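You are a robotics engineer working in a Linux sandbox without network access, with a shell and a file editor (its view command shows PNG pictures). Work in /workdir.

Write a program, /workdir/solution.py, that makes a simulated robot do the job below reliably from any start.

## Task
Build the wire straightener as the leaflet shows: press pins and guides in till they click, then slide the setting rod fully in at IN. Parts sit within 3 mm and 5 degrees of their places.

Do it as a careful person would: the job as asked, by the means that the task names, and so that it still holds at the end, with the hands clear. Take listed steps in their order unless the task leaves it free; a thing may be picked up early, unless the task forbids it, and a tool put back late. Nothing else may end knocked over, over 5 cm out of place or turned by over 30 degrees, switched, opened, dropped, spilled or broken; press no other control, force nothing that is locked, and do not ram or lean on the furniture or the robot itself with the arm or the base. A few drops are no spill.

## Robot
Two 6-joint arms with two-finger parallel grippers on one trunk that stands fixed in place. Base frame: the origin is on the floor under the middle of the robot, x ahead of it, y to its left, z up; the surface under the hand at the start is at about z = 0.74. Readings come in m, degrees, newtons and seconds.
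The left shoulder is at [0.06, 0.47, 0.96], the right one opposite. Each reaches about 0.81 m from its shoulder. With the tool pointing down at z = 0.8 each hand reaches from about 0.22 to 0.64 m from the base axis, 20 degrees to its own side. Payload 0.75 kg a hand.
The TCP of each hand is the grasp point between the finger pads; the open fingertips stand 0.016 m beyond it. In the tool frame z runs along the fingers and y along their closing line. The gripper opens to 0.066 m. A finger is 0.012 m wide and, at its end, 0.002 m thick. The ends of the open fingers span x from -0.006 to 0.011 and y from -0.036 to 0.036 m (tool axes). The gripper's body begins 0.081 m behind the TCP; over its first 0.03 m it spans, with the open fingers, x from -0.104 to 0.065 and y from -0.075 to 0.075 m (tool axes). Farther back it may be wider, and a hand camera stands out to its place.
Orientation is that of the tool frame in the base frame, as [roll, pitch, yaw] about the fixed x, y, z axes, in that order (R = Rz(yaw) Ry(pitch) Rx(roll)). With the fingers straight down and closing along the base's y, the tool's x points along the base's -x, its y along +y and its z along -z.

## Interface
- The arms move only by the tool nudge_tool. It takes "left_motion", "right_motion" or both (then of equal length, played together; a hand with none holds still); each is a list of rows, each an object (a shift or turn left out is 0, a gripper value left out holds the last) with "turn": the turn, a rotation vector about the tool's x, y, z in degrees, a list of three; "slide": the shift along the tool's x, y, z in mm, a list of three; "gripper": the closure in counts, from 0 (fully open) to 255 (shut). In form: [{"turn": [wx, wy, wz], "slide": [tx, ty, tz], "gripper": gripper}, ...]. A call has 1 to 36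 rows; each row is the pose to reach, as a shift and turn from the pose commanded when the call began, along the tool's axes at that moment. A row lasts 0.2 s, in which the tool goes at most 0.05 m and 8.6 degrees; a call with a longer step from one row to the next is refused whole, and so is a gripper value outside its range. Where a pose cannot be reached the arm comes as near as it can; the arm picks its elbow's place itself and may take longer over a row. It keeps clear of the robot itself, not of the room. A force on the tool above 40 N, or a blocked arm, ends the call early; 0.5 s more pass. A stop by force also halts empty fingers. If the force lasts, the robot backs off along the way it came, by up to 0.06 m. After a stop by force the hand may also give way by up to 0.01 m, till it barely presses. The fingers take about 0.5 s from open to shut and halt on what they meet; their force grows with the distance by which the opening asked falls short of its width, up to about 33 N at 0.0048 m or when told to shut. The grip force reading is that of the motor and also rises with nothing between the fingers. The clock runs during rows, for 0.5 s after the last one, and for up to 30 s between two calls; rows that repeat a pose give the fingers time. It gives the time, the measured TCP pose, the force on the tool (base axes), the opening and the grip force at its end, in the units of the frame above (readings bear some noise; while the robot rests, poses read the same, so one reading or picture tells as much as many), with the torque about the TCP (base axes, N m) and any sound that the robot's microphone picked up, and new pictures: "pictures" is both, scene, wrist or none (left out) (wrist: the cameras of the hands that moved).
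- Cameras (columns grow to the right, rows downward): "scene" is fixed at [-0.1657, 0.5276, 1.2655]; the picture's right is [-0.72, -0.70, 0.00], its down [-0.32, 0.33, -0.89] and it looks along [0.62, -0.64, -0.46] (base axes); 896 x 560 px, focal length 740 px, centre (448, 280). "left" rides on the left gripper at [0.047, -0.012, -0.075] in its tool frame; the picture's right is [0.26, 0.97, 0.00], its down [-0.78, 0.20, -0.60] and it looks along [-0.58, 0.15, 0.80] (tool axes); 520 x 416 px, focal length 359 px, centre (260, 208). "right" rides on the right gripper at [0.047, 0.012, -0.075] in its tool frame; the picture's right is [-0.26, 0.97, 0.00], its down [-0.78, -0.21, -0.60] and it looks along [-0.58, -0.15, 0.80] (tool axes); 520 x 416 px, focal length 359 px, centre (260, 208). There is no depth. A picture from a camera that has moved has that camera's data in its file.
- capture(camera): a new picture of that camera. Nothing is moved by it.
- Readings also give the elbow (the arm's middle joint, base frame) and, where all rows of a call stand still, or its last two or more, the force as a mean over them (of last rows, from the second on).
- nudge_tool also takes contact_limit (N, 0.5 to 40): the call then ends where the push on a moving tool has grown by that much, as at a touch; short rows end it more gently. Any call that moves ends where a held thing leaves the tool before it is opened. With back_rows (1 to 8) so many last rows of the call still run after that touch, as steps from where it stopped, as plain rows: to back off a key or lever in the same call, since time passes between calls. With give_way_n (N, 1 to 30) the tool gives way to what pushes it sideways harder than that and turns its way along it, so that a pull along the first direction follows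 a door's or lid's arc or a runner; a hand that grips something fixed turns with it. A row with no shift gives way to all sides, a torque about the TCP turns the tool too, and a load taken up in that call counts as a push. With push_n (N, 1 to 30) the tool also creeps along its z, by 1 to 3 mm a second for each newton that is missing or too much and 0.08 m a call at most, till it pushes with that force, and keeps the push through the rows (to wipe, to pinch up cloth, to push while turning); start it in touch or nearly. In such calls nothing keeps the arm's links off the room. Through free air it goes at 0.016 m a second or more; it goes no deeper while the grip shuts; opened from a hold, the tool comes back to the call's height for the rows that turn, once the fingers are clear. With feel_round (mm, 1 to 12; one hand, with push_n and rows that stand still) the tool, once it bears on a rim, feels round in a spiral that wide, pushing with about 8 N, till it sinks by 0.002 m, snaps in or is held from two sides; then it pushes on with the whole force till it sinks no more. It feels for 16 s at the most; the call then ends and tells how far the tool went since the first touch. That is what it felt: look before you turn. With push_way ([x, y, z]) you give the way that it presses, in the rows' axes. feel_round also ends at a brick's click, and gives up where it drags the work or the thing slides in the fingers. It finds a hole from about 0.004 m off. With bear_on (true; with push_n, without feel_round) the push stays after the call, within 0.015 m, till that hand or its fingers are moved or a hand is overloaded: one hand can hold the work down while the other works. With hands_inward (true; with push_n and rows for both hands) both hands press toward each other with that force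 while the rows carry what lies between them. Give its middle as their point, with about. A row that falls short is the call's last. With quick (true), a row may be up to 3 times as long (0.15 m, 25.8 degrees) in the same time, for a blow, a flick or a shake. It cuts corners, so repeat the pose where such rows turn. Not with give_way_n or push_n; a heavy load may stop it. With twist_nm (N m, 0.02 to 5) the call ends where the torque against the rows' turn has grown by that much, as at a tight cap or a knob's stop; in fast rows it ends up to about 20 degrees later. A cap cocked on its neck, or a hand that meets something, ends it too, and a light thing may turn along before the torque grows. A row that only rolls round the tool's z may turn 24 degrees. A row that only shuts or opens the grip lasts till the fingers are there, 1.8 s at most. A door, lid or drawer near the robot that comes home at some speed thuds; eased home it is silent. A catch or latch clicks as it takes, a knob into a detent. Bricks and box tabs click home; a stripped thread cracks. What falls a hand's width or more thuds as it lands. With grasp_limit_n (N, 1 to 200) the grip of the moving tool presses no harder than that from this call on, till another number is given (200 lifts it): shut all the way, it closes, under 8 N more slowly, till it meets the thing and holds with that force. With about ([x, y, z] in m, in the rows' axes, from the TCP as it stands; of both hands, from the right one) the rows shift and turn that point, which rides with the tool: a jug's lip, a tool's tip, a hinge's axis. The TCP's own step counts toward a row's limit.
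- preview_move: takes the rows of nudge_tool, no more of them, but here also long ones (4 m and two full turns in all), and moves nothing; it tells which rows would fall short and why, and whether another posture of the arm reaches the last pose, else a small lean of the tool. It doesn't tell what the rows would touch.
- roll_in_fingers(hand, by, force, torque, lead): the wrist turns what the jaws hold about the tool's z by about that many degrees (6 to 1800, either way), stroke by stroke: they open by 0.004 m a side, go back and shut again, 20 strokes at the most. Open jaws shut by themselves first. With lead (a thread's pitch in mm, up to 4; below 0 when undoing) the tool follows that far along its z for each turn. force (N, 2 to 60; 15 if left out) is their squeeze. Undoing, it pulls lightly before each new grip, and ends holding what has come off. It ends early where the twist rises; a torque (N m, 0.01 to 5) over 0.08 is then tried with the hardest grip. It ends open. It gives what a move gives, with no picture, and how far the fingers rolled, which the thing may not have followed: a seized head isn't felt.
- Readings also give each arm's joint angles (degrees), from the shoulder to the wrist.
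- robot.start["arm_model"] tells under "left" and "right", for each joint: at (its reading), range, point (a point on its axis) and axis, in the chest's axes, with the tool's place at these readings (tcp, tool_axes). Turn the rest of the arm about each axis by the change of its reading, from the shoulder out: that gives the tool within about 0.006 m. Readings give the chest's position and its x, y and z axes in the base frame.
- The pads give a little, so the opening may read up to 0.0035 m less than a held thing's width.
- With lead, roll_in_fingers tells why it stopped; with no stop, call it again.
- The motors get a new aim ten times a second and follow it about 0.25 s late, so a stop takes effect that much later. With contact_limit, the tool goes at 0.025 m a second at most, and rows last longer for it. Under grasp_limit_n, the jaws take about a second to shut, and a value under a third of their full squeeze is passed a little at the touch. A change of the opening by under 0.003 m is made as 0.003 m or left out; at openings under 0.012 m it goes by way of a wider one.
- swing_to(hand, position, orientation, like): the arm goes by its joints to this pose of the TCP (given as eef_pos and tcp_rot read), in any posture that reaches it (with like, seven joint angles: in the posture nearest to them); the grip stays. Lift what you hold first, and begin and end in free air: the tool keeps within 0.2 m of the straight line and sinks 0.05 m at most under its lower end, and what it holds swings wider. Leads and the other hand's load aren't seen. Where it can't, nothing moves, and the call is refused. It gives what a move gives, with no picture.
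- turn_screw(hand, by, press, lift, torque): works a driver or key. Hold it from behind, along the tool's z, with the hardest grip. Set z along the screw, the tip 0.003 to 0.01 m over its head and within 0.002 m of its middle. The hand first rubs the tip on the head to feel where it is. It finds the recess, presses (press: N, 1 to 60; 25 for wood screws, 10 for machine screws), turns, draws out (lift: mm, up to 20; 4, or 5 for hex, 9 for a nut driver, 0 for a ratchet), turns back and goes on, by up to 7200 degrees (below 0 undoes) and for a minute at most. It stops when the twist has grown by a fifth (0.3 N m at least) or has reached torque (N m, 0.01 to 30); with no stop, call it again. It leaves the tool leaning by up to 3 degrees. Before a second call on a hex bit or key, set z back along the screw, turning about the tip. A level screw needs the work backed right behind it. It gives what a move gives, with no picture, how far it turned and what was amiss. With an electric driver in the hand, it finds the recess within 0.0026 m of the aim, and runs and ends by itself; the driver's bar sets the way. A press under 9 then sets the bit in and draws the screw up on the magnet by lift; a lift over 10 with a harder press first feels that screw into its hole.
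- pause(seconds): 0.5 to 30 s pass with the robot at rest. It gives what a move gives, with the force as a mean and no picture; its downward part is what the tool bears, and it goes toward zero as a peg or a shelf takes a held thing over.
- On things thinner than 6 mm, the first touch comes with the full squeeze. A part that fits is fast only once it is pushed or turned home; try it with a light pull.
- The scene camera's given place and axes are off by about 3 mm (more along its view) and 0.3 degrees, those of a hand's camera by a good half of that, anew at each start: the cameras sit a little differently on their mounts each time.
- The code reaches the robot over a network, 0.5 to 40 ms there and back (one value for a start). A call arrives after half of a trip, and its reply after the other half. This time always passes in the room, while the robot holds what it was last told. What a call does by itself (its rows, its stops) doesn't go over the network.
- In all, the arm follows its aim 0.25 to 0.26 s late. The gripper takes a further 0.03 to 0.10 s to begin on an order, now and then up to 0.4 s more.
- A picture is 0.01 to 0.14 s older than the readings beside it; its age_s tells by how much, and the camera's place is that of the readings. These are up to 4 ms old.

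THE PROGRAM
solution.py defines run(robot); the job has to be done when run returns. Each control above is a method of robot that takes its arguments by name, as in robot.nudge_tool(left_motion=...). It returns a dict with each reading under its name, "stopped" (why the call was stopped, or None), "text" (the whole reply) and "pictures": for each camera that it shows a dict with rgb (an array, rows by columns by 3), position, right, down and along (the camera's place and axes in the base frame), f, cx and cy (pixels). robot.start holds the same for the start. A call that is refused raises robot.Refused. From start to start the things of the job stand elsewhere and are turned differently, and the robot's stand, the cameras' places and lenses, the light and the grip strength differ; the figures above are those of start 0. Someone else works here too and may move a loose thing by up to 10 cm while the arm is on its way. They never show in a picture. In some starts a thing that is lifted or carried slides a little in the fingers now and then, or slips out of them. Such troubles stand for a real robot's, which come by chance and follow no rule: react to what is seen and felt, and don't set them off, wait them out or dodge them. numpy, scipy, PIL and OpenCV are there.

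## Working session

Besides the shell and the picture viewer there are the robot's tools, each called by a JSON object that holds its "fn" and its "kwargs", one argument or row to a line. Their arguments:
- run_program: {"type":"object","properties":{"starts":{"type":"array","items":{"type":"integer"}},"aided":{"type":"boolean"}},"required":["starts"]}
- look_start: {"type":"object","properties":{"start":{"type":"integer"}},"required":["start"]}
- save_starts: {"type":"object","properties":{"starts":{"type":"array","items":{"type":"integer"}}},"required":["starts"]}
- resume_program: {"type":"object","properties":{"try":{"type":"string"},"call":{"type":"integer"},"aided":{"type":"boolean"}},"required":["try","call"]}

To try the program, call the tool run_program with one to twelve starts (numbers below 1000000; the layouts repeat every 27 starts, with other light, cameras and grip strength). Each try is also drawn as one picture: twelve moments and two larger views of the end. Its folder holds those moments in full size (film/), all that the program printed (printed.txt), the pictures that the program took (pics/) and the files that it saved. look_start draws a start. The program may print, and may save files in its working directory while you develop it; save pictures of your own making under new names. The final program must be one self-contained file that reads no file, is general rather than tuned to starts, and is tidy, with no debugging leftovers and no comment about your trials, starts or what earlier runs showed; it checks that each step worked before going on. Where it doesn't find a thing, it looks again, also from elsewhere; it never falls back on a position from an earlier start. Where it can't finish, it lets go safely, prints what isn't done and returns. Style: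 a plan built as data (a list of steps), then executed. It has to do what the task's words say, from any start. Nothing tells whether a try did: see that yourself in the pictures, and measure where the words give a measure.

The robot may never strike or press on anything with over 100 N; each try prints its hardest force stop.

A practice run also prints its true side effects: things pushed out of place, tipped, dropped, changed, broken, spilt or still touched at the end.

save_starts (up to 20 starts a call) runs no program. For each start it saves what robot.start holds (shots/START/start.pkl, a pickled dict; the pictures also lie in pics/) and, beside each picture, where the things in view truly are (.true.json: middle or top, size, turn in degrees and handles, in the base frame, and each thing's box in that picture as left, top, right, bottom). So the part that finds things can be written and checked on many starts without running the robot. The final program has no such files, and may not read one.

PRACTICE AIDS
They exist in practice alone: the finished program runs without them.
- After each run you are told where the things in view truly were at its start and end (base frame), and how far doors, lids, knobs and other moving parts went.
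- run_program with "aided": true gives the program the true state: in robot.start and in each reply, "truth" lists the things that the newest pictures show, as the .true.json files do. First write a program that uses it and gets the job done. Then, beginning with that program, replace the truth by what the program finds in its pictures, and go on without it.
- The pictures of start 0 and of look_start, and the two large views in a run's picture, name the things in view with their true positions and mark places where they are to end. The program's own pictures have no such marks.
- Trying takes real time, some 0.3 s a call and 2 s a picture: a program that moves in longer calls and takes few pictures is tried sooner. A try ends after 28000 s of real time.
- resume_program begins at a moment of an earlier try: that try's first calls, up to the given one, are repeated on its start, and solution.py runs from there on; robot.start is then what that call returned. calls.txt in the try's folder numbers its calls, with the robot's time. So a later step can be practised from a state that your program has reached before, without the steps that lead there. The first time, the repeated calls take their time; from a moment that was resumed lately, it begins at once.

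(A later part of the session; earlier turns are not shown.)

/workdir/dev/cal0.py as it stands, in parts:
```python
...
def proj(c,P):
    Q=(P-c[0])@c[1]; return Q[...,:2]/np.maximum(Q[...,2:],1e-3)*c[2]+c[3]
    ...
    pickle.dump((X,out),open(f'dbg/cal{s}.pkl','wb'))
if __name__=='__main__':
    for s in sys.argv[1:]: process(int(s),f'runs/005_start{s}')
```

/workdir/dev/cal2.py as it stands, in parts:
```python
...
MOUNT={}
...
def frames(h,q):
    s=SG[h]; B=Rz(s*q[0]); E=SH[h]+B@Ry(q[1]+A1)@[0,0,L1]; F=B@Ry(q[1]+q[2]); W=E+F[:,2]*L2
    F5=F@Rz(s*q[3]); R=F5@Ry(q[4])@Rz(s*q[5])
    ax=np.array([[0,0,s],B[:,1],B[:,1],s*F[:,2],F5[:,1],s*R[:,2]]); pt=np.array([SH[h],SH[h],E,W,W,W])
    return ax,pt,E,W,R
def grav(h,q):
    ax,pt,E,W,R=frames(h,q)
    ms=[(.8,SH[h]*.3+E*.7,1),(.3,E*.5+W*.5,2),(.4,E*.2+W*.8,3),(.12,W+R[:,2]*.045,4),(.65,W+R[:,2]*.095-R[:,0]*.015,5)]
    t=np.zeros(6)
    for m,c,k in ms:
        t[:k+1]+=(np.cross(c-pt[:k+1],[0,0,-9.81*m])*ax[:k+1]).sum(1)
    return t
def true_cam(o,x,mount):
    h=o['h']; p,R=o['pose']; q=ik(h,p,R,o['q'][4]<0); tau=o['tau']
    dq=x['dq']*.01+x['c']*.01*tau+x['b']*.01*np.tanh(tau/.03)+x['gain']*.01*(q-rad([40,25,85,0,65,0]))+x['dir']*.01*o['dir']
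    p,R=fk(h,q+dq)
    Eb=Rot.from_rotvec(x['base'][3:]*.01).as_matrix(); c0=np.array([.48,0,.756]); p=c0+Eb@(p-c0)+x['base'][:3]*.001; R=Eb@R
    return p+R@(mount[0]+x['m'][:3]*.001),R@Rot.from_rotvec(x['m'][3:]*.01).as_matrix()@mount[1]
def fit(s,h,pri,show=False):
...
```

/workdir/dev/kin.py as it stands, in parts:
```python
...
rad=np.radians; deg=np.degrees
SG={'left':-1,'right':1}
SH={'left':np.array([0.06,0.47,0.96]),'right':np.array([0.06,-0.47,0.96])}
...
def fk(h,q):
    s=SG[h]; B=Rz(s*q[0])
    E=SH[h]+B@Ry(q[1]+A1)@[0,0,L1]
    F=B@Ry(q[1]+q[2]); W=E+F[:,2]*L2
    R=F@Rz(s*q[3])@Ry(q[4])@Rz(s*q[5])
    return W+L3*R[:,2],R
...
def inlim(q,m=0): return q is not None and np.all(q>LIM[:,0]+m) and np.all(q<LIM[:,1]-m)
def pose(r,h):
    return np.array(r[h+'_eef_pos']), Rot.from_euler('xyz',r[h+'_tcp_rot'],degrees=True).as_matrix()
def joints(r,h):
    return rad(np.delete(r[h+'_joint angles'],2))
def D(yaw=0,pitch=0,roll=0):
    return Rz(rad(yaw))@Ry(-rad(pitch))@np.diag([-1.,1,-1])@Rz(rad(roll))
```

```bash
cd /workdir; cat > dev/an1.py <<'EOF'
from cal2 import *
import glob
L=pickle.load(open(sorted(glob.glob('runs/*/log.pkl'))[-1],'rb'))
print(L[0][2]['text'][:200])
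def row(l,h):
    qc=ik(h,*l[1][h]); qm=ik(h,*pose(l[2],h)); ax,pt,E,W,R=frames(h,qm); p=pose(l[2],h)[0]
    tau=(np.cross(ax,p-pt)@l[2][h+'_ft_force'])+ax@l[2][h+'_ft_torque']
    return deg(qc),deg(qm),tau
for h in('left','right'):
    for l in L[1:5]: qc,qm,t=row(l,h); print(h,(qm-qc).round(2),t.round(2),l[2]['time_s'])
    print(qm.round(),grav(h,rad(qm)).round(2))
    for j in range(6):
        S=[row(l,h) for l in L if l[0][:2]==('j',j)]
        print('j',j,'err',np.array([s[1][j]-s[0][j] for s in S]).round(2).tolist())
        if h=='left': print('   tau',np.array([s[2][j] for s in S]).round(1).tolist())
for l in L[-24:]:
    h='left'; qc,qm,t=row(l,h); print(l[0],(l[1][h][0]*1000).round(1),((pose(l[2],h)[0]-l[1][h][0])*1000).round(1),(qm-qc).round(2))
EOF
python3 dev/an1.py
```

```text
time_s: 1.7
left_eef_pos: [0.4965, 0.1224, 0.8536]
left_tcp_rot: [180.0, 23.6, 142.4]
left_ft_force: [-2.7, 1.8, 3.0]
left_ft_torque: [0.14, 0.16, 0.04]
left_gripper_width: 0.0659
left_finger_force: 0
left [ 0.09  0.55  0.12 -0.22  0.83  0.53] [-0.01 -0.27  1.07  0.03  0.84  0.04] 3.0
left [ 0.1   0.53  0.21 -0.23  0.66  0.55] [-0.09 -0.18  1.25  0.02  0.96  0.02] 3.7
left [ 0.1   0.53  0.21 -0.23  0.66  0.55] [-0.37 -0.23  1.07 -0.05  0.82  0.02] 4.4
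left [ 0.09  0.55  0.19 -0.23  0.66  0.54] [-0.01 -0.33  1.15  0.01  0.91  0.01] 5.2
[39. 33. 85. -1. 38.  1.] [0.   7.83 3.56 0.01 0.35 0.  ]
j 0 err [0.08, -0.02, -0.12, -0.1, -0.08, 0.07, 0.17, 0.09, 0.07, -0.02, -0.01, 0.1, 0.15, 0.09, 0.2, 0.1, 0.01, 0.03, -0.27, -0.22, -0.28, -0.15, -0.15, -0.05, -0.05]
   tau [-0.1, -0.0, -0.1, -0.7, -0.4, -0.1, 0.2, 0.1, -0.1, 0.4, 0.9, 0.0, -0.0, 0.2, 0.0, 0.1, 0.1, 0.5, -0.2, -0.1, 0.3, -0.4, 0.0, -0.6, 0.4]
j 1 err [0.27, 0.23, 0.19, 0.15, 0.21, 0.38, 0.59, 0.75, 0.93, 1.05, 1.18, 1.34, 1.47, 1.61, 1.75, 1.88, 1.97, 1.96, 1.66, 1.33, 1.01, 0.76, 0.59, 2.28, 2.23]
   tau [-0.8, -0.7, -1.3, -0.9, -0.8, -0.0, -0.8, 0.1, -0.3, 0.0, 1.1, 0.4, 0.6, 1.1, 0.4, 0.8, 1.3, 1.1, 0.3, 0.9, -0.2, -0.1, -0.1, 0.9, 1.4]
j 2 err [-0.18, -0.07, -0.03, -0.13, -0.1, 0.12, 0.29, 0.46, 0.28, 0.48, 0.58, 0.64, 0.45, 0.49, 0.58, 0.35, 0.54, 0.5, 0.22, 0.43, 0.32, 0.44, 0.21, 0.66, 0.62]
   tau [-2.1, -1.9, -1.3, -2.1, -1.7, -0.8, 0.7, 1.2, 0.1, -1.0, 0.7, 1.0, 0.7, 0.9, 1.0, 1.1, -0.3, 0.2, -1.7, -0.1, -1.7, -1.8, -1.0, 0.5, 0.5]
j 3 err [-0.19, -0.19, -0.27, -0.38, -0.38, -0.22, -0.08, -0.01, 0.05, 0.19, 0.33, 0.49, 0.53, 0.08, 0.23, 0.2, 0.34, 0.34, 0.15, 0.27, -0.11, -0.11, -0.44, 0.29, 0.36]
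   tau [-0.0, -0.2, -0.1, -0.2, -0.0, -0.2, -0.0, -0.2, 0.0, 0.0, 0.0, 0.0, 0.1, 0.0, 0.1, 0.0, -0.0, -0.1, 0.0, -0.0, -0.1, -0.1, -0.1, -0.0, -0.1]
j 4 err [-0.09, 0.04, -0.04, -0.13, -0.13, 0.04, 0.19, 0.36, 0.43, 0.39, 0.44, 0.61, 0.63, 0.06, 0.24, 0.16, 0.16, 0.16, -0.14, -0.46, -0.21, 0.08, -0.21, 0.69, 0.73]
   tau [-0.6, -0.1, -0.7, -0.4, -0.5, -0.6, -0.4, -0.4, -0.4, -0.4, -0.4, 0.0, 0.7, -1.0, -0.2, -0.4, -0.3, -0.4, -0.7, -0.8, -0.7, -0.2, -0.1, 0.1, 0.0]
j 5 err [-1.06, -1.0, -0.32, -0.43, -0.43, -0.28, -0.11, 0.04, 0.18, -0.27, -0.11, 0.39, -0.04, -0.05, 0.1, 0.25, 0.07, -0.12, -0.42, -0.3, -0.03, -0.33, -0.58, -0.08, 0.06]
   tau [-0.1, -0.1, -0.1, -0.1, -0.0, -0.1, -0.0, -0.0, 0.0, -0.0, 0.0, 0.0, -0.0, -0.0, 0.0, -0.0, -0.1, -0.0, -0.0, -0.0, -0.0, -0.0, -0.1, 0.1, 0.0]
right [ 0.13  0.03  0.19  0.01 -0.03  0.22] [ 0.21 -0.99 -0.91  0.1  -0.1   0.01] 3.0
right [ 0.12  0.03  0.29  0.01 -0.12  0.21] [-0.3  -1.44 -0.89 -0.03  0.13  0.06] 3.7
right [ 0.13  0.12  0.2   0.01 -0.03  0.22] [-0.11 -0.7  -0.67  0.02 -0.05  0.03] 4.4
right [ 0.12  0.11  0.25  0.01 -0.06  0.22] [ 0.11 -0.83 -0.59  0.13  0.05  0.06] 5.2
[ 32.  22. 100.   0.  58.   2.] [0.   6.51 3.19 0.   0.09 0.  ]
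j 0 err [-0.12, -0.21, -0.07, -0.15, -0.15, 0.01, 0.16, 0.16, 0.18, 0.23, 0.25, 0.26, 0.26, 0.25, 0.27, 0.23, 0.12, 0.11, -0.19, -0.19, -0.2, -0.18, -0.22, -0.04, -0.05]
j 1 err [0.1, 0.12, 0.04, -0.04, 0.02, 0.22, 0.38, 0.47, 0.65, 0.75, 0.91, 1.05, 1.2, 1.33, 1.49, 1.59, 1.72, 1.72, 1.35, 1.05, 0.77, 0.46, 0.28, 1.84, 1.82]
j 2 err [0.03, -0.08, 0.02, -0.03, -0.0, 0.15, 0.29, 0.47, 0.36, 0.45, 0.58, 0.69, 0.56, 0.3, 0.42, 0.56, 0.64, 0.69, 0.34, 0.2, 0.17, 0.15, 0.08, 0.72, 0.68]
j 3 err [-0.49, -0.12, -0.22, -0.32, -0.32, -0.18, -0.03, 0.12, -0.21, -0.06, 0.09, 0.24, 0.27, -0.05, 0.1, -0.35, -0.08, -0.08, -0.38, -0.68, -0.51, -0.33, -0.39, 0.17, -0.07]
j 4 err [-0.36, -0.05, -0.16, -0.25, -0.25, -0.1, 0.05, 0.27, 0.22, 0.35, 0.32, 0.49, 0.42, 0.59, 0.54, 0.14, 0.3, 0.31, -0.12, -0.19, 0.13, -0.17, 0.0, 0.42, 0.43]
j 5 err [0.2, 0.2, 0.1, 0.0, -0.01, 0.14, 0.3, 0.45, 0.59, 0.43, 0.58, 0.73, 0.44, 0.37, 0.62, 0.78, 0.48, 0.38, -0.02, 0.24, -0.06, 0.12, -0.13, 0.66, 0.66]
rnd [481.  120.  856.4] [ -2.7   5.8 -19.5] [-0.35  1.91  0.15  0.32  0.33 -0.46]
rest [481.  120.  856.4] [ -3.3   6.3 -19.6] [-0.34  1.79  0.39  0.24  0.22 -0.29]
rnd [496.  113.9 869.6] [ -5.5   4.1 -10.7] [ 0.05  0.26  1.44 -0.06 -0.51  0.21]
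rest [496.  113.9 869.6] [-4.7  3.3 -9.7] [ 0.06  0.37  1.04 -0.07 -0.21  0.22]
rnd [504.3 123.7 865.4] [-4.2  4.7 -7.3] [-0.06  0.13  0.94 -0.26  0.23  0.33]
rest [504.3 123.7 865.4] [-4.2  4.6 -7.3] [-0.09  0.09  1.03 -0.08  0.08  0.16]
rnd [490.8 123.9 858.1] [ -3.3   4.4 -14.8] [-0.16  1.3   0.34  0.09  0.26 -0.12]
rest [490.8 123.9 858.1] [ -3.6   4.7 -15.3] [-0.16  1.28  0.49  0.09  0.13 -0.12]
rnd [498.3 132.5 859. ] [ -4.2   4.8 -16.1] [-0.11  1.26  0.67 -0.08 -0.03  0.14]
rest [498.3 132.5 859. ] [ -4.2   4.8 -16. ] [-0.1   1.25  0.67 -0.16 -0.02  0.31]
rnd [480.2 136.1 862.2] [ -3.    3.1 -18.8] [-0.06  2.04 -0.13  0.01  0.39  0.03]
rest [480.2 136.1 862.2] [ -3.4   3.4 -18.9] [-0.08  1.97  0.01  0.09  0.32 -0.14]
rnd [492.7 125.2 845.9] [-4.7  5.3 -8. ] [-0.13  0.23  0.89 -0.02  0.38  0.09]
rest [492.7 125.2 845.9] [-4.3  5.  -7.7] [-0.14  0.24  0.83  0.06  0.33 -0.09]
rnd [494.  123.3 846.1] [-3.2  4.1 -6.9] [-0.14  0.23  0.81  0.05 -0.04 -0.07]
rest [494.  123.3 846.1] [-3.1  4.1 -6.9] [-0.14  0.24  0.78  0.05 -0.03 -0.08]
rnd [499.4 120.8 843.6] [-4.4  3.5 -7.6] [ 0.01  0.2   1.   -0.07 -0.2   0.16]
rest [499.4 120.8 843.6] [-4.3  3.4 -7.6] [ 0.02  0.22  0.96 -0.07 -0.18  0.17]
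rnd [495.5 118.5 866.3] [ -5.3   5.9 -24.4] [-0.15  2.01  0.88  0.1  -0.3  -0.11]
rest [495.5 118.5 866.3] [ -5.4   5.8 -24. ] [-0.15  2.01  0.77  0.17 -0.08 -0.26]
rnd [510.9 126.6 871.7] [ -4.6   5.  -17. ] [-0.08  1.14  1.01 -0.17 -0.25  0.32]
rest [510.9 126.6 871.7] [ -4.6   4.9 -16.8] [-0.07  1.13  0.98 -0.18 -0.21  0.33]
rnd [510.4 122.1 854.1] [-3.4  4.6 -7.5] [-0.2   0.28  0.69  0.15  0.32 -0.11]
rest [510.4 122.1 854.1] [-3.2  4.5 -7.6] [-0.2   0.33  0.63  0.15  0.34 -0.12]
```

```bash
cd /workdir; cat > dev/mkcal.py <<'EOF'
from cal2 import *
import cal2
def fitx(s,h):
    X,out=pickle.load(open(f'dbg/calb{s}.pkl','rb'))
    out,E=fit(s,h,dict(dq=5,base=[8,8,8,1,1,1],m=[1.5,1.5,1.5,.3,.3,.3]))
    keys=['dq','base','m']; sd=np.r_[[5]*6,8,8,8,1,1,1,1.5,1.5,1.5,.3,.3,.3]
    def mk(z):
        x=dict(zip(keys,(z*sd).reshape(-1,6))); x.update({k:np.zeros(6) for k in('c','b','gain','dir')}); return x
    def res(z):
        x=mk(z); r=[]
        for o in out:
            p,R=true_cam(o,x,MOUNT[h]); piv=o['pose'][0]; Er=R@o['c'][1].T
            r.append(o['W']@np.r_[(p+Er@(piv-o['c'][0])-piv)*1000,Rot.from_matrix(Er).as_rotvec()*100])
        return np.r_[np.concatenate(r),z]
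    x=mk(least_squares(res,np.zeros(18)).x)
    Eb=Rot.from_rotvec(x['base'][3:]*.01).as_matrix(); c0=np.array([.48,0,.756])
    return dict(dq=x['dq']*.01,Eb=Eb,tb=c0-Eb@c0+x['base'][:3]*.001,mp=MOUNT[h][0]+x['m'][:3]*.001,mR=Rot.from_rotvec(x['m'][3:]*.01).as_matrix()@MOUNT[h][1])
C={s:{h:fitx(s,h) for h in('left','right')} for s in(6,9,21)}
for s in C: C[s]['key']=pickle.load(open(f'shots/{s}/start.pkl','rb'))['left_eef_pos']
pickle.dump(C,open('dbg/C.pkl','wb'))
EOF
python3 dev/mkcal.py >/dev/null
cat > dev/rig.py <<'EOF'
from kin import *
import pickle,time,cv2
CC=pickle.load(open('/workdir/dbg/C.pkl','rb'))
def true_pose(C,h,r):
    p,R=pose(r,h); q=ik(h,p,R,joints(r,h)[4]<0); p,R=fk(h,q+C[h]['dq']); return C[h]['Eb']@p+C[h]['tb'],C[h]['Eb']@R
def true_c(C,h,r):
    p,R=true_pose(C,h,r); return p+R@C[h]['mp'],R@C[h]['mR'],358.8,np.array([259.5,207.5])
BIAS=rad([0,1.0,.35,0,.1,0])
class Rig:
    def __init__(s,robot):
        s.r=robot; s.last=robot.start; s.log=[]; s.qc={}
        s.n=min(CC,key=lambda k:np.linalg.norm(np.subtract(CC[k]['key'],robot.start['left_eef_pos']))); s.C=CC[s.n]
    def q(s,h): return ik(h,*pose(s.last,h),joints(s.last,h)[4]<0)
    def pose(s,h): return true_pose(s.C,h,s.last)
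    def ik(s,h,p,R):
        c=s.C[h]; q=ik(h,c['Eb'].T@(p-c['tb']),c['Eb'].T@R); return None if q is None else q-c['dq']
    def note(s,tag,r):
        s.last=r; s.log.append((tag,{k:v.copy() for k,v in s.qc.items()},r)); return r
    def swing(s,h,p,R):
        q=s.ik(h,np.array(p),R)-BIAS; p,R=fk(h,q); s.qc[h]=q
        return s.note('swing',s.r.swing_to(hand=h,position=list(p),orientation=Rot.from_matrix(R).as_euler('xyz',degrees=True).tolist()))
    def play(s,h,Q,tag='',g=None,pic='none',**kw):
        for k in range(0,len(Q),36):
            p0,R0=fk(h,s.qc[h]); rows=[]
            for q in Q[k:k+36]:
                p,R=fk(h,q); rows.append({'slide':(R0.T@(p-p0)*1000).tolist(),'turn':Rot.from_matrix(R0.T@R).as_rotvec(degrees=True).tolist()})
                if g is not None: rows[-1]['gripper']=int(g)
            s.qc[h]=q.copy()
            r=s.note(tag,s.r.nudge_tool(**{h+'_motion':rows},pictures=pic if k+36>=len(Q) else 'none',**kw))
        return r
    def goq(s,h,qc,n=1,hold=0,**kw):
        a=s.qc[h]
        while True:
            Q=[a+(qc-a)*i/n for i in range(n+1)]; P=[fk(h,q) for q in Q]
            if all(np.linalg.norm(P[i+1][0]-P[i][0])<0.045 and Rot.from_matrix(P[i][1].T@P[i+1][1]).magnitude()<rad(8.2) for i in range(n)): break
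            n+=1
        return s.play(h,Q[1:]+[qc]*hold,**kw)
    def go(s,h,p,R,**kw):
        q=s.ik(h,np.array(p),R); d=q-s.q(h)
        return s.goq(h,q-BIAS+np.clip(d/rad(.3),-1,1)*rad([.15,.8,.35,.25,.3,.3]),**kw)
    def save(s): pickle.dump((s.n,s.log),open('log.pkl','wb'))
BODY=np.array([[x,y,-.081] for x in(-.11,.075) for y in(-.075,.075)])
EOF
cat > solution.py <<'EOF'
import sys; sys.path.insert(0,'/workdir/dev')
from rig import *
def run(robot):
    a=Rig(robot); rng=np.random.default_rng(1)
    a.swing('left',[.36,.3,.98],D(-20,0)); a.swing('right',[.36,-.3,.98],D(20,0))
    T={21:{'left':[(.498,.045,.762),(.49,.072,.762),(.473,.207,.766),(.445,.098,.748),(.358,.292,.747),(.344,.075,.77),(.344,.04,.76)],'right':[(.485,-.285,.746),(.58,-.09,.746),(.309,-.286,.75),(.40,-.09,.75),(.332,-.162,.77),(.344,-.08,.77),(.508,-.085,.762)]},
       6:{'left':[(.54,.095,.762),(.54,.124,.762),(.503,.181,.763),(.542,.33,.748),(.394,.13,.77)],'right':[(.605,-.156,.769),(.605,-.156,.769),(.555,-.242,.762),(.336,-.14,.749),(.54,-.034,.762),(.394,-.03,.77)]}}[a.n]
    for h in T:
        for i,t in enumerate(T[h]):
            t=np.array(t); az=deg(np.arctan2(*(t-SH[h])[1::-1])); got=[]
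            for k in range(3000):
                R=D(az+rng.uniform(-90,90),rng.uniform(-35,45),rng.uniform(-60,60))
                p=t-R@(np.array([-.012,0,.045])); q=a.ik(h,p,R)
                if not inlim(q,.08) or q[2]<rad(25) or abs(q[4])<.3 or abs(q[5])>2.2 or abs(q[3])>1.5: continue
                B=p+BODY@R.T; F=p+np.array([[0,.036,.016],[0,-.036,.016]])@R.T
                if B[:,2].min()<.805 or B[:,0].max()>.68 or F[:,2].min()<max(t[2]+.014,.775): continue
                got.append((p,R,R@a.C[h]['mR'][:,2]))
            if not got: continue
            sel=[min(got,key=lambda g:g[2][2])]
            for k in range(2): sel.append(max(got,key=lambda g:min(np.linalg.norm(g[2]-s[2]) for s in sel)))
            for p,R,_ in sel:
                p0,R0=a.pose(h); a.go(h,p0+[0,0,.05],R0); a.go(h,p+[0,0,.05],R); a.go(h,p,R,n=3,hold=2,pic='wrist',tag=('part',h,t))
        p0,R0=a.pose(h); a.go(h,p0+[0,0,.05],R0); a.go(h,[.36,-.3*SG[h],.98],D(20*SG[h],0))
    a.go('left',[.33,.12,.93],D(-90,50)); 
    for roll in(0,-45,-90,45,90):
        a.go('right',[.34,-.10,.90],D(0,0,roll),hold=2); a.note(('grip',roll),{**a.last,**robot.capture(camera='left')})
    a.go('right',[.36,-.3,.98],D(20,0)); a.go('left',[.55,.1,.95],D(-20,40))
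    for g in(0,60,100,140,170,200,230,255):
        r=a.play('left',[a.qc['left']]*3,g=g,pic='wrist',tag=('open',g)); print(g,r['left_gripper_width'],r['left_finger_force'])
    a.save()
EOF
```

```text
(no output)
```

{"fn": "run_program", "kwargs": {
  "starts": [21,6]
}}

```text
start 21: the program ran to its end; ended at 291 s after 144 calls; force stops 0; side effects: none; picture: runs/007_start21/film.png
truly, at the start (base frame, m): orange straightener bed middle [0.498, -0.006, 0.751], turned -82.0 degrees; long bronze bush middle [0.395, -0.016, 0.75], turned -27.0 degrees; white grooved roller middle [0.58, 0.092, 0.747], turned -179.0 degrees; long bronze bush middle [0.473, 0.207, 0.766], turned 35.0 degrees; white grooved roller middle [0.272, -0.095, 0.747], turned 31.0 degrees; long bronze bush middle [0.294, 0.024, 0.75], turned 68.0 degrees; white grooved roller middle [0.358, 0.292, 0.747], turned -44.0 degrees; long bronze bush middle [0.531, 0.258, 0.766], turned 168.0 degrees; white grooved roller middle [0.309, 0.201, 0.763], turned 87.0 degrees; long bronze bush middle [0.445, 0.098, 0.748], turned -86.0 degrees; white grooved roller middle [0.477, 0.289, 0.747], turned 65.0 degrees; red-handled setting rod middle [0.344, -0.007, 0.77], turned -180.0 degrees; steel axle pin middle [0.332, -0.162, 0.764], turned 158.0 degrees; steel axle pin middle [0.309, -0.286, 0.749], turned 11.0 degrees; steel axle pin middle [0.394, -0.162, 0.764], turned 53.0 degrees; steel axle pin middle [0.394, -0.228, 0.764], turned -75.0 degrees
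truly, at the end (base frame, m): white grooved roller middle [0.58, 0.092, 0.747], turned -179.0 degrees; long bronze bush middle [0.473, 0.207, 0.766], turned 35.0 degrees; white grooved roller middle [0.358, 0.292, 0.747], turned -44.0 degrees; long bronze bush middle [0.531, 0.258, 0.766], turned 168.0 degrees; white grooved roller middle [0.309, 0.201, 0.763], turned 87.0 degrees; white grooved roller middle [0.477, 0.289, 0.747], turned 65.0 degrees; steel axle pin middle [0.332, -0.162, 0.764], turned 158.0 degrees; steel axle pin middle [0.309, -0.286, 0.749], turned 11.0 degrees; steel axle pin middle [0.394, -0.162, 0.764], turned 53.0 degrees; steel axle pin middle [0.394, -0.228, 0.764], turned -75.0 degrees; steel axle pin middle [0.407, -0.088, 0.749], turned 59.0 degrees; brass wire guide middle [0.488, -0.285, 0.746], turned 97.0 degrees; brass wire guide middle [0.584, -0.091, 0.746], turned -93.0 degrees; wire straightener leaflet middle [0.729, -0.005, 0.873], turned -90.0 degrees; white top bearing middle [0.38, -0.387, 0.756], turned 34.0 degrees; blue kit board middle [0.454, 0.202, 0.748], turned -92.0 degrees
0 0.066 0.1
60 0.0502 0.0
100 0.0399 0.1
140 0.03 0.1
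170 0.0221 0.1
200 0.0139 0.1
230 0.0059 0.1
255 0.0 21.9

start 6: the program ran to its end; ended at 253 s after 126 calls; force stops 0; side effects: none; picture: runs/007_start6/film.png
truly, at the start (base frame, m): orange straightener bed middle [0.54, 0.045, 0.751], turned -90.0 degrees; long bronze bush middle [0.412, 0.329, 0.75], turned -137.0 degrees; white grooved roller middle [0.56, 0.244, 0.763], turned -8.0 degrees; long bronze bush middle [0.481, 0.105, 0.75], turned -25.0 degrees; white grooved roller middle [0.63, 0.12, 0.747], turned 105.0 degrees; long bronze bush middle [0.428, 0.142, 0.75], turned -141.0 degrees; white grooved roller middle [0.634, 0.206, 0.763], turned -149.0 degrees; long bronze bush middle [0.542, 0.33, 0.748], turned 9.0 degrees; white grooved roller middle [0.503, 0.181, 0.763], turned 115.0 degrees; long bronze bush middle [0.349, 0.33, 0.75], turned -172.0 degrees; white grooved roller middle [0.634, 0.326, 0.747], turned 19.0 degrees; red-handled setting rod middle [0.394, 0.043, 0.77], turned 180.0 degrees; steel axle pin middle [0.317, -0.011, 0.749], turned 28.0 degrees; steel axle pin middle [0.336, -0.14, 0.749], turned -83.0 degrees; steel axle pin middle [0.483, -0.135, 0.764], turned 43.0 degrees; steel axle pin middle [0.471, -0.2, 0.764], turned -85.0 degrees
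truly, at the end (base frame, m): orange straightener bed middle [0.54, 0.045, 0.751], turned -90.0 degrees; long bronze bush middle [0.412, 0.329, 0.75], turned -137.0 degrees; white grooved roller middle [0.56, 0.244, 0.763], turned -8.0 degrees; long bronze bush middle [0.428, 0.142, 0.75], turned -141.0 degrees; white grooved roller middle [0.634, 0.206, 0.763], turned -149.0 degrees; long bronze bush middle [0.542, 0.33, 0.748], turned 9.0 degrees; white grooved roller middle [0.503, 0.181, 0.763], turned 115.0 degrees; long bronze bush middle [0.349, 0.33, 0.75], turned -172.0 degrees; white grooved roller middle [0.634, 0.326, 0.747], turned 19.0 degrees; red-handled setting rod middle [0.394, 0.043, 0.77], turned 180.0 degrees; steel axle pin middle [0.336, -0.14, 0.749], turned -83.0 degrees; steel axle pin middle [0.483, -0.135, 0.764], turned 43.0 degrees; steel axle pin middle [0.471, -0.2, 0.764], turned -85.0 degrees; brass wire guide middle [0.555, -0.242, 0.762], turned -39.0 degrees; brass wire guide middle [0.605, -0.156, 0.769], turned -100.0 degrees; red timer cam middle [0.368, -0.338, 0.762], turned -101.0 degrees
0 0.0659 0.1
60 0.05 0.0
100 0.04 0.0
140 0.03 0.0
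170 0.0219 0.1
200 0.014 0.0
230 0.0059 0.0
255 0.0 17.2
```

```bash
cd /workdir; cat > dev/an2.py <<'EOF'
from rig import *
from cal0 import proj
def crop(rgb,uv,r,s):
    M=np.array([[s,0,(r-uv[0])*s],[0,s,(r-uv[1])*s]]); return cv2.warpAffine(rgb,M,(int(2*r*s),)*2,flags=cv2.INTER_CUBIC)
def grid(ims,n):
    ims=list(ims)+[ims[0]*0]*(-len(ims)%n); return np.vstack([np.hstack(ims[i:i+n]) for i in range(0,len(ims),n)])[...,::-1]
if __name__=='__main__':
  for s in(21,6):
    n,L=pickle.load(open(f'runs/007_start{s}/log.pkl','rb')); ims=[]
    for i,(tag,qc,r) in enumerate(L):
        if tag and tag[0]=='part':
            c=true_c(CC[n],tag[1],r); im=crop(r['pictures'][tag[1]]['rgb'],proj(c,tag[2]),70,1.6)[::-1,::-1].copy(); cv2.putText(im,str(i),(2,14),0,.5,(255,0,255)); ims.append(im)
    cv2.imwrite(f'dbg/p{s}.png',grid(ims,9))
EOF
python3 dev/an2.py
```

```text
(no output)
```

View /workdir/dbg/p21.png

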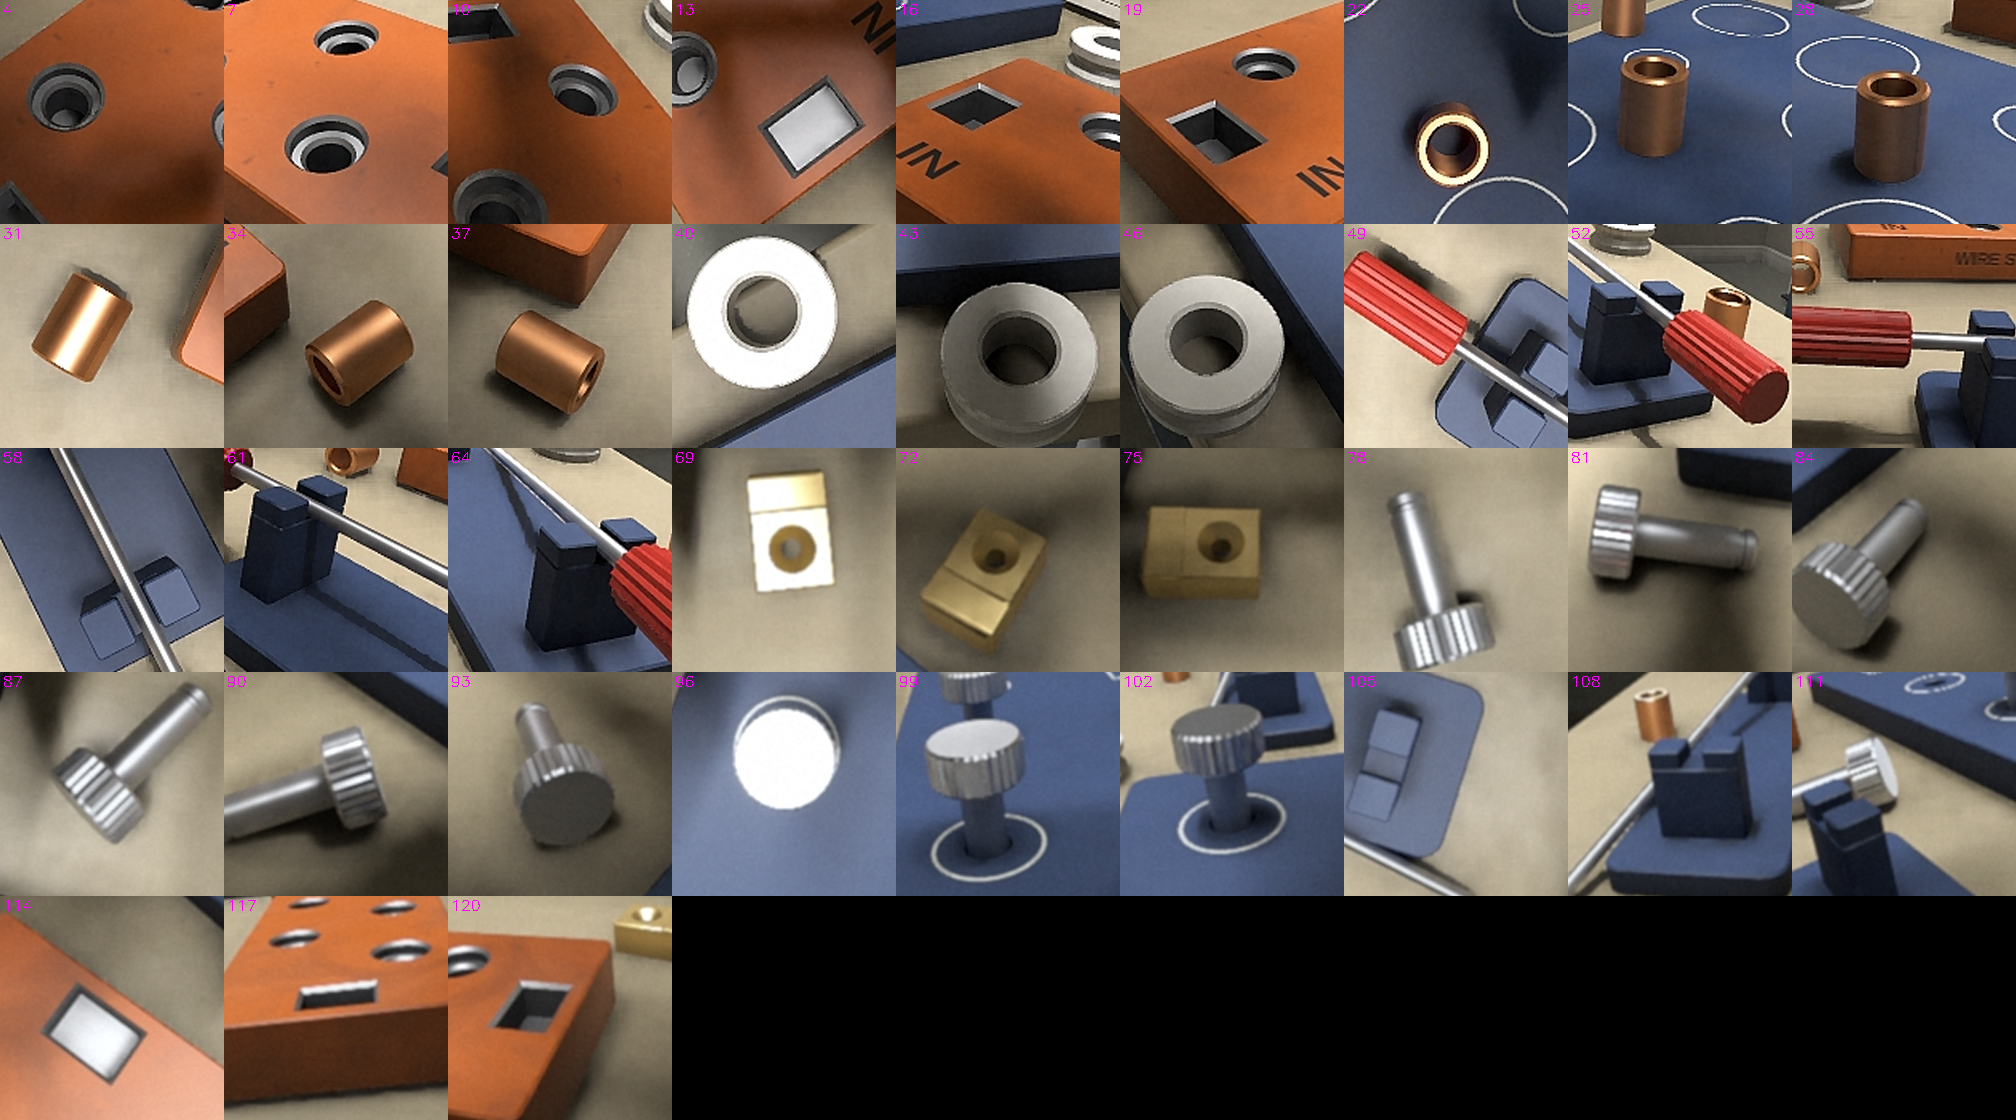

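View /workdir/dbg/p6.png

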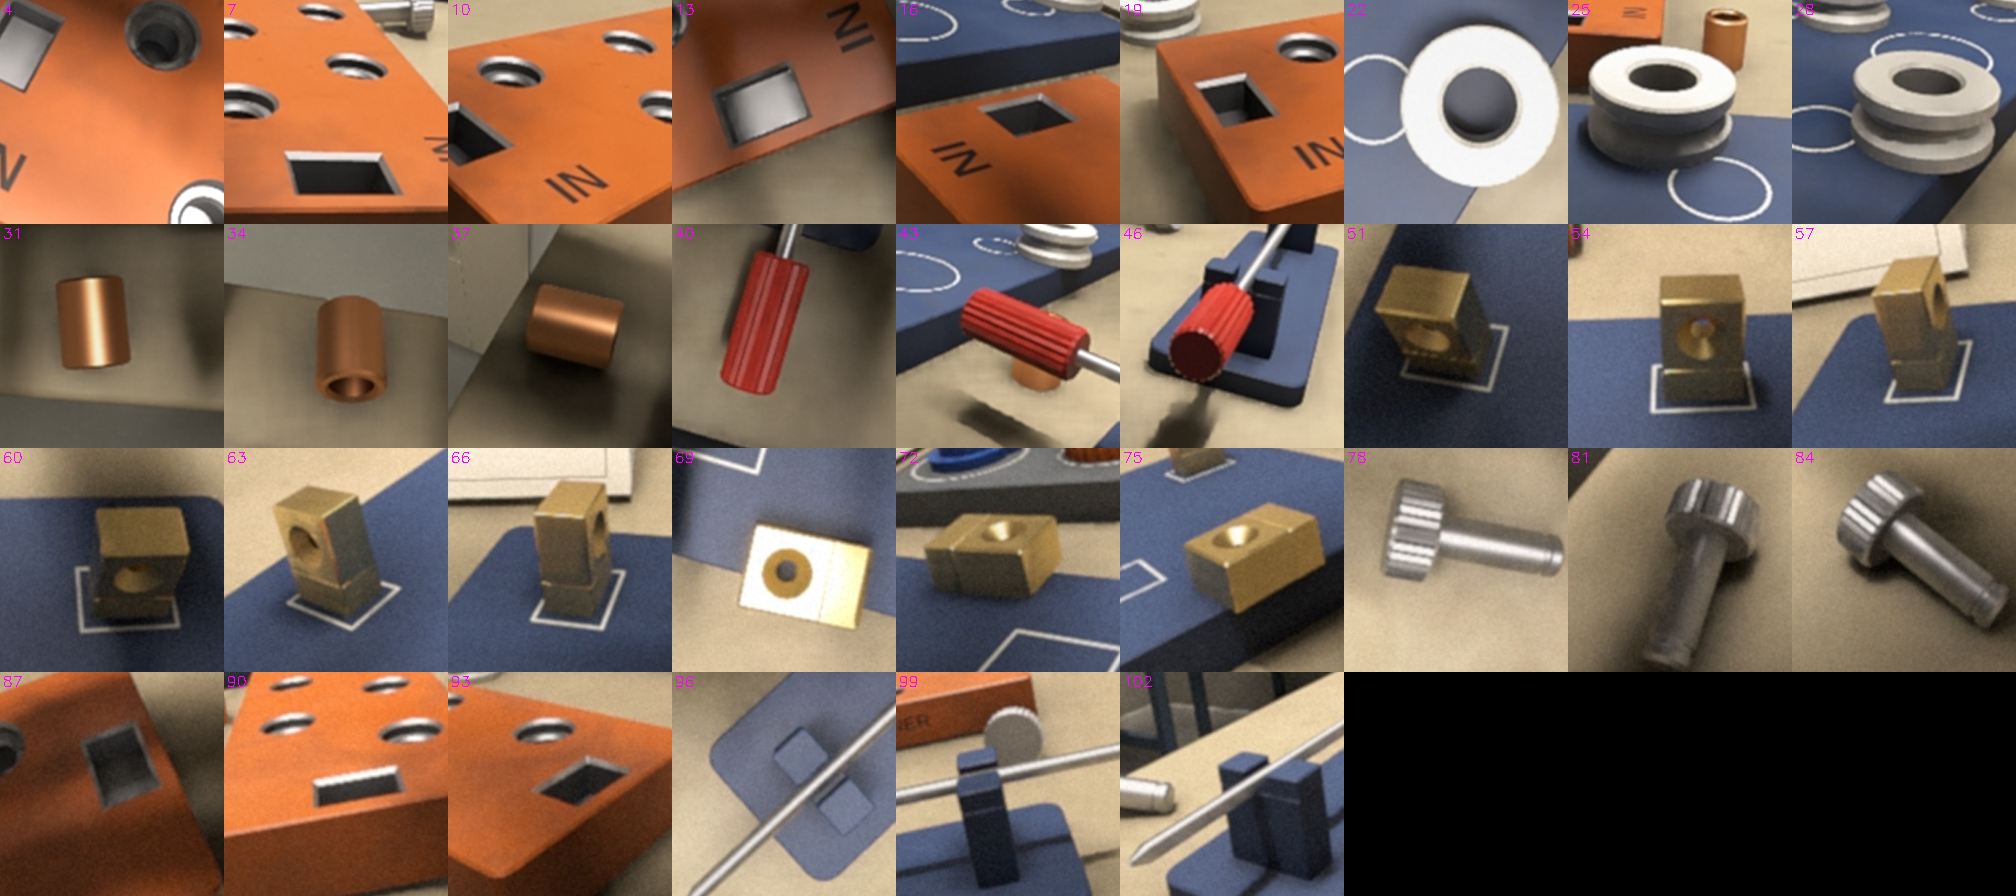

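```bash
cd /workdir; cat > dev/an3.py <<'EOF'
from an2 import *
n,L=pickle.load(open(f'runs/007_start21/log.pkl','rb')); ims=[]
for i,(tag,qc,r) in enumerate(L):
    if tag and tag[0]=='grip' and tag[1] in(0,-90,-45,90): ims.append(r['pictures']['left']['rgb'][::-1,::-1])
for i,(tag,qc,r) in enumerate(L):
    if tag and tag[0]=='open' and tag[1] in(0,140,170,200): ims.append(r['pictures']['left']['rgb'][::-1,::-1])
ims=[(255*(i/255.)**.55).astype('u1') for i in ims]
for i in(52,58,64,105): ims.append(list(L[i][2]['pictures'].values())[0]['rgb'][::-1,::-1])
cv2.imwrite('dbg/a.png',cv2.resize(grid(ims,4),None,fx=.9,fy=.9,interpolation=cv2.INTER_AREA))
EOF
python3 dev/an3.py
```

```text
(no output)
```

View /workdir/dbg/a.png

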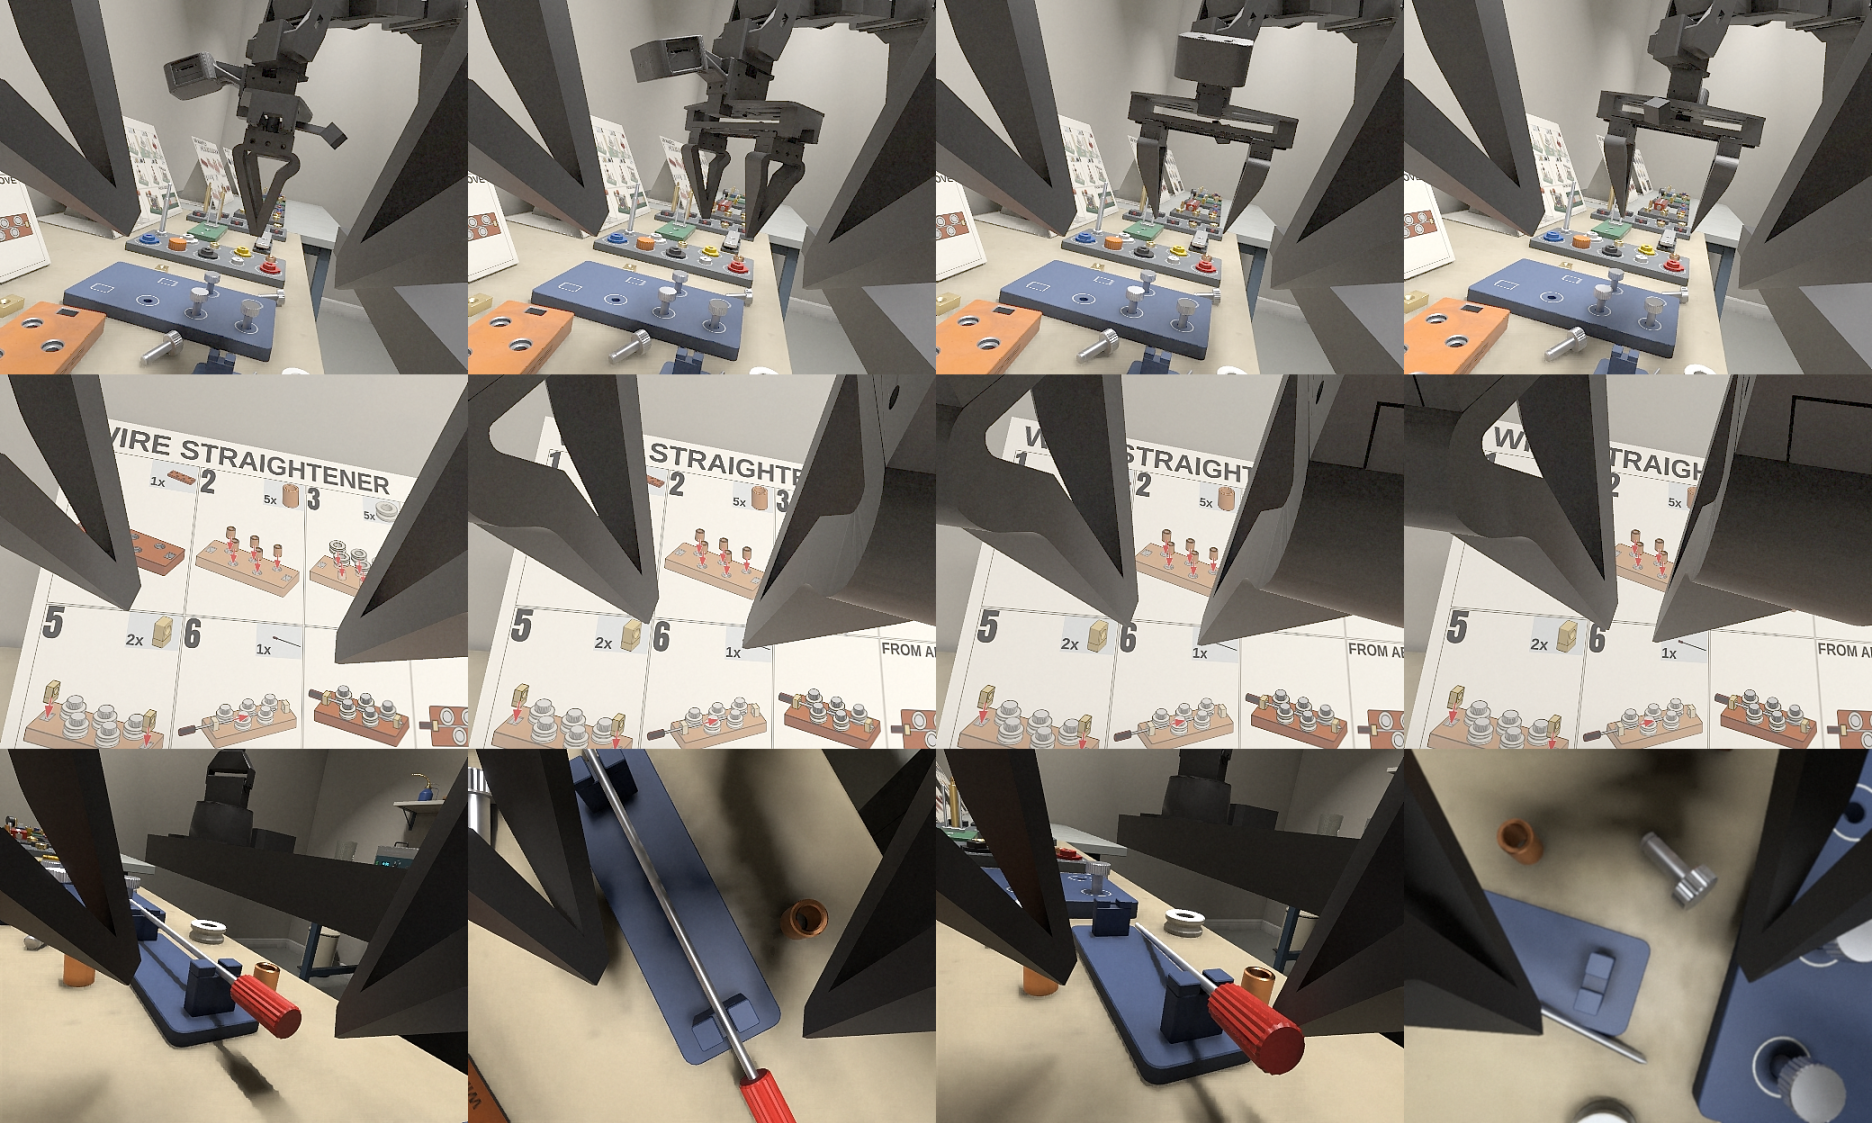

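```bash
cd /workdir; cat > dev/an4.py <<'EOF'
from an2 import *
def plane(rgb,c,o,u,v,ur,vr,s,g=10,gam=1):
    U,V=np.meshgrid(np.arange(ur[0],ur[1],1/s),np.arange(vr[0],vr[1],1/s))
    uv=proj(c,o+U[...,None]*1e-3*np.array(u)+V[...,None]*1e-3*np.array(v)).astype('f4')
    im=cv2.remap(rgb,uv[...,0],uv[...,1],cv2.INTER_CUBIC); im=(255*(im/255.)**gam).astype('u1')
    ov=im.copy()
    for a in range(-200,200,g):
        x=int(round((a-ur[0])*s)); y=int(round((a-vr[0])*s)); col=(255,0,0) if a==0 else (0,200,255)
        cv2.line(ov,(x,0),(x,9999),col); cv2.line(ov,(0,y),(9999,y),col)
        if a%(2*g)==0: cv2.putText(im,str(a),(x+1,10),0,.35,(255,0,255)); cv2.putText(im,str(a),(0,y-1),0,.35,(255,0,255))
    return cv2.addWeighted(im,.75,ov,.25,0)
if __name__=='__main__':
    n,L=pickle.load(open(f'runs/007_start21/log.pkl','rb')); ims=[]
    G={tag[1]:r for tag,qc,r in L if tag and tag[0]=='grip'}
    for roll,ax,off in((0,0,[0,.033,0]),(0,0,[0,0,0]),(90,1,[0,0,0])):
        r=G[roll]; c=true_c(CC[n],'left',r); p,R=true_pose(CC[n],'right',r); print(R.T@(c[0]-p))
        ims.append(plane(r['pictures']['left']['rgb'],c,p+R@off,R[:,ax],R[:,2],(-120,90),(-230,30),3,gam=.5))
    cv2.imwrite('dbg/a.png',grid(ims,3))
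EOF
python3 dev/an4.py
```

```text
[ 0.01903712  0.31021114 -0.04491813]
[ 0.01903712  0.31021114 -0.04491813]
[ 0.31027236 -0.02499503 -0.04116521]
```

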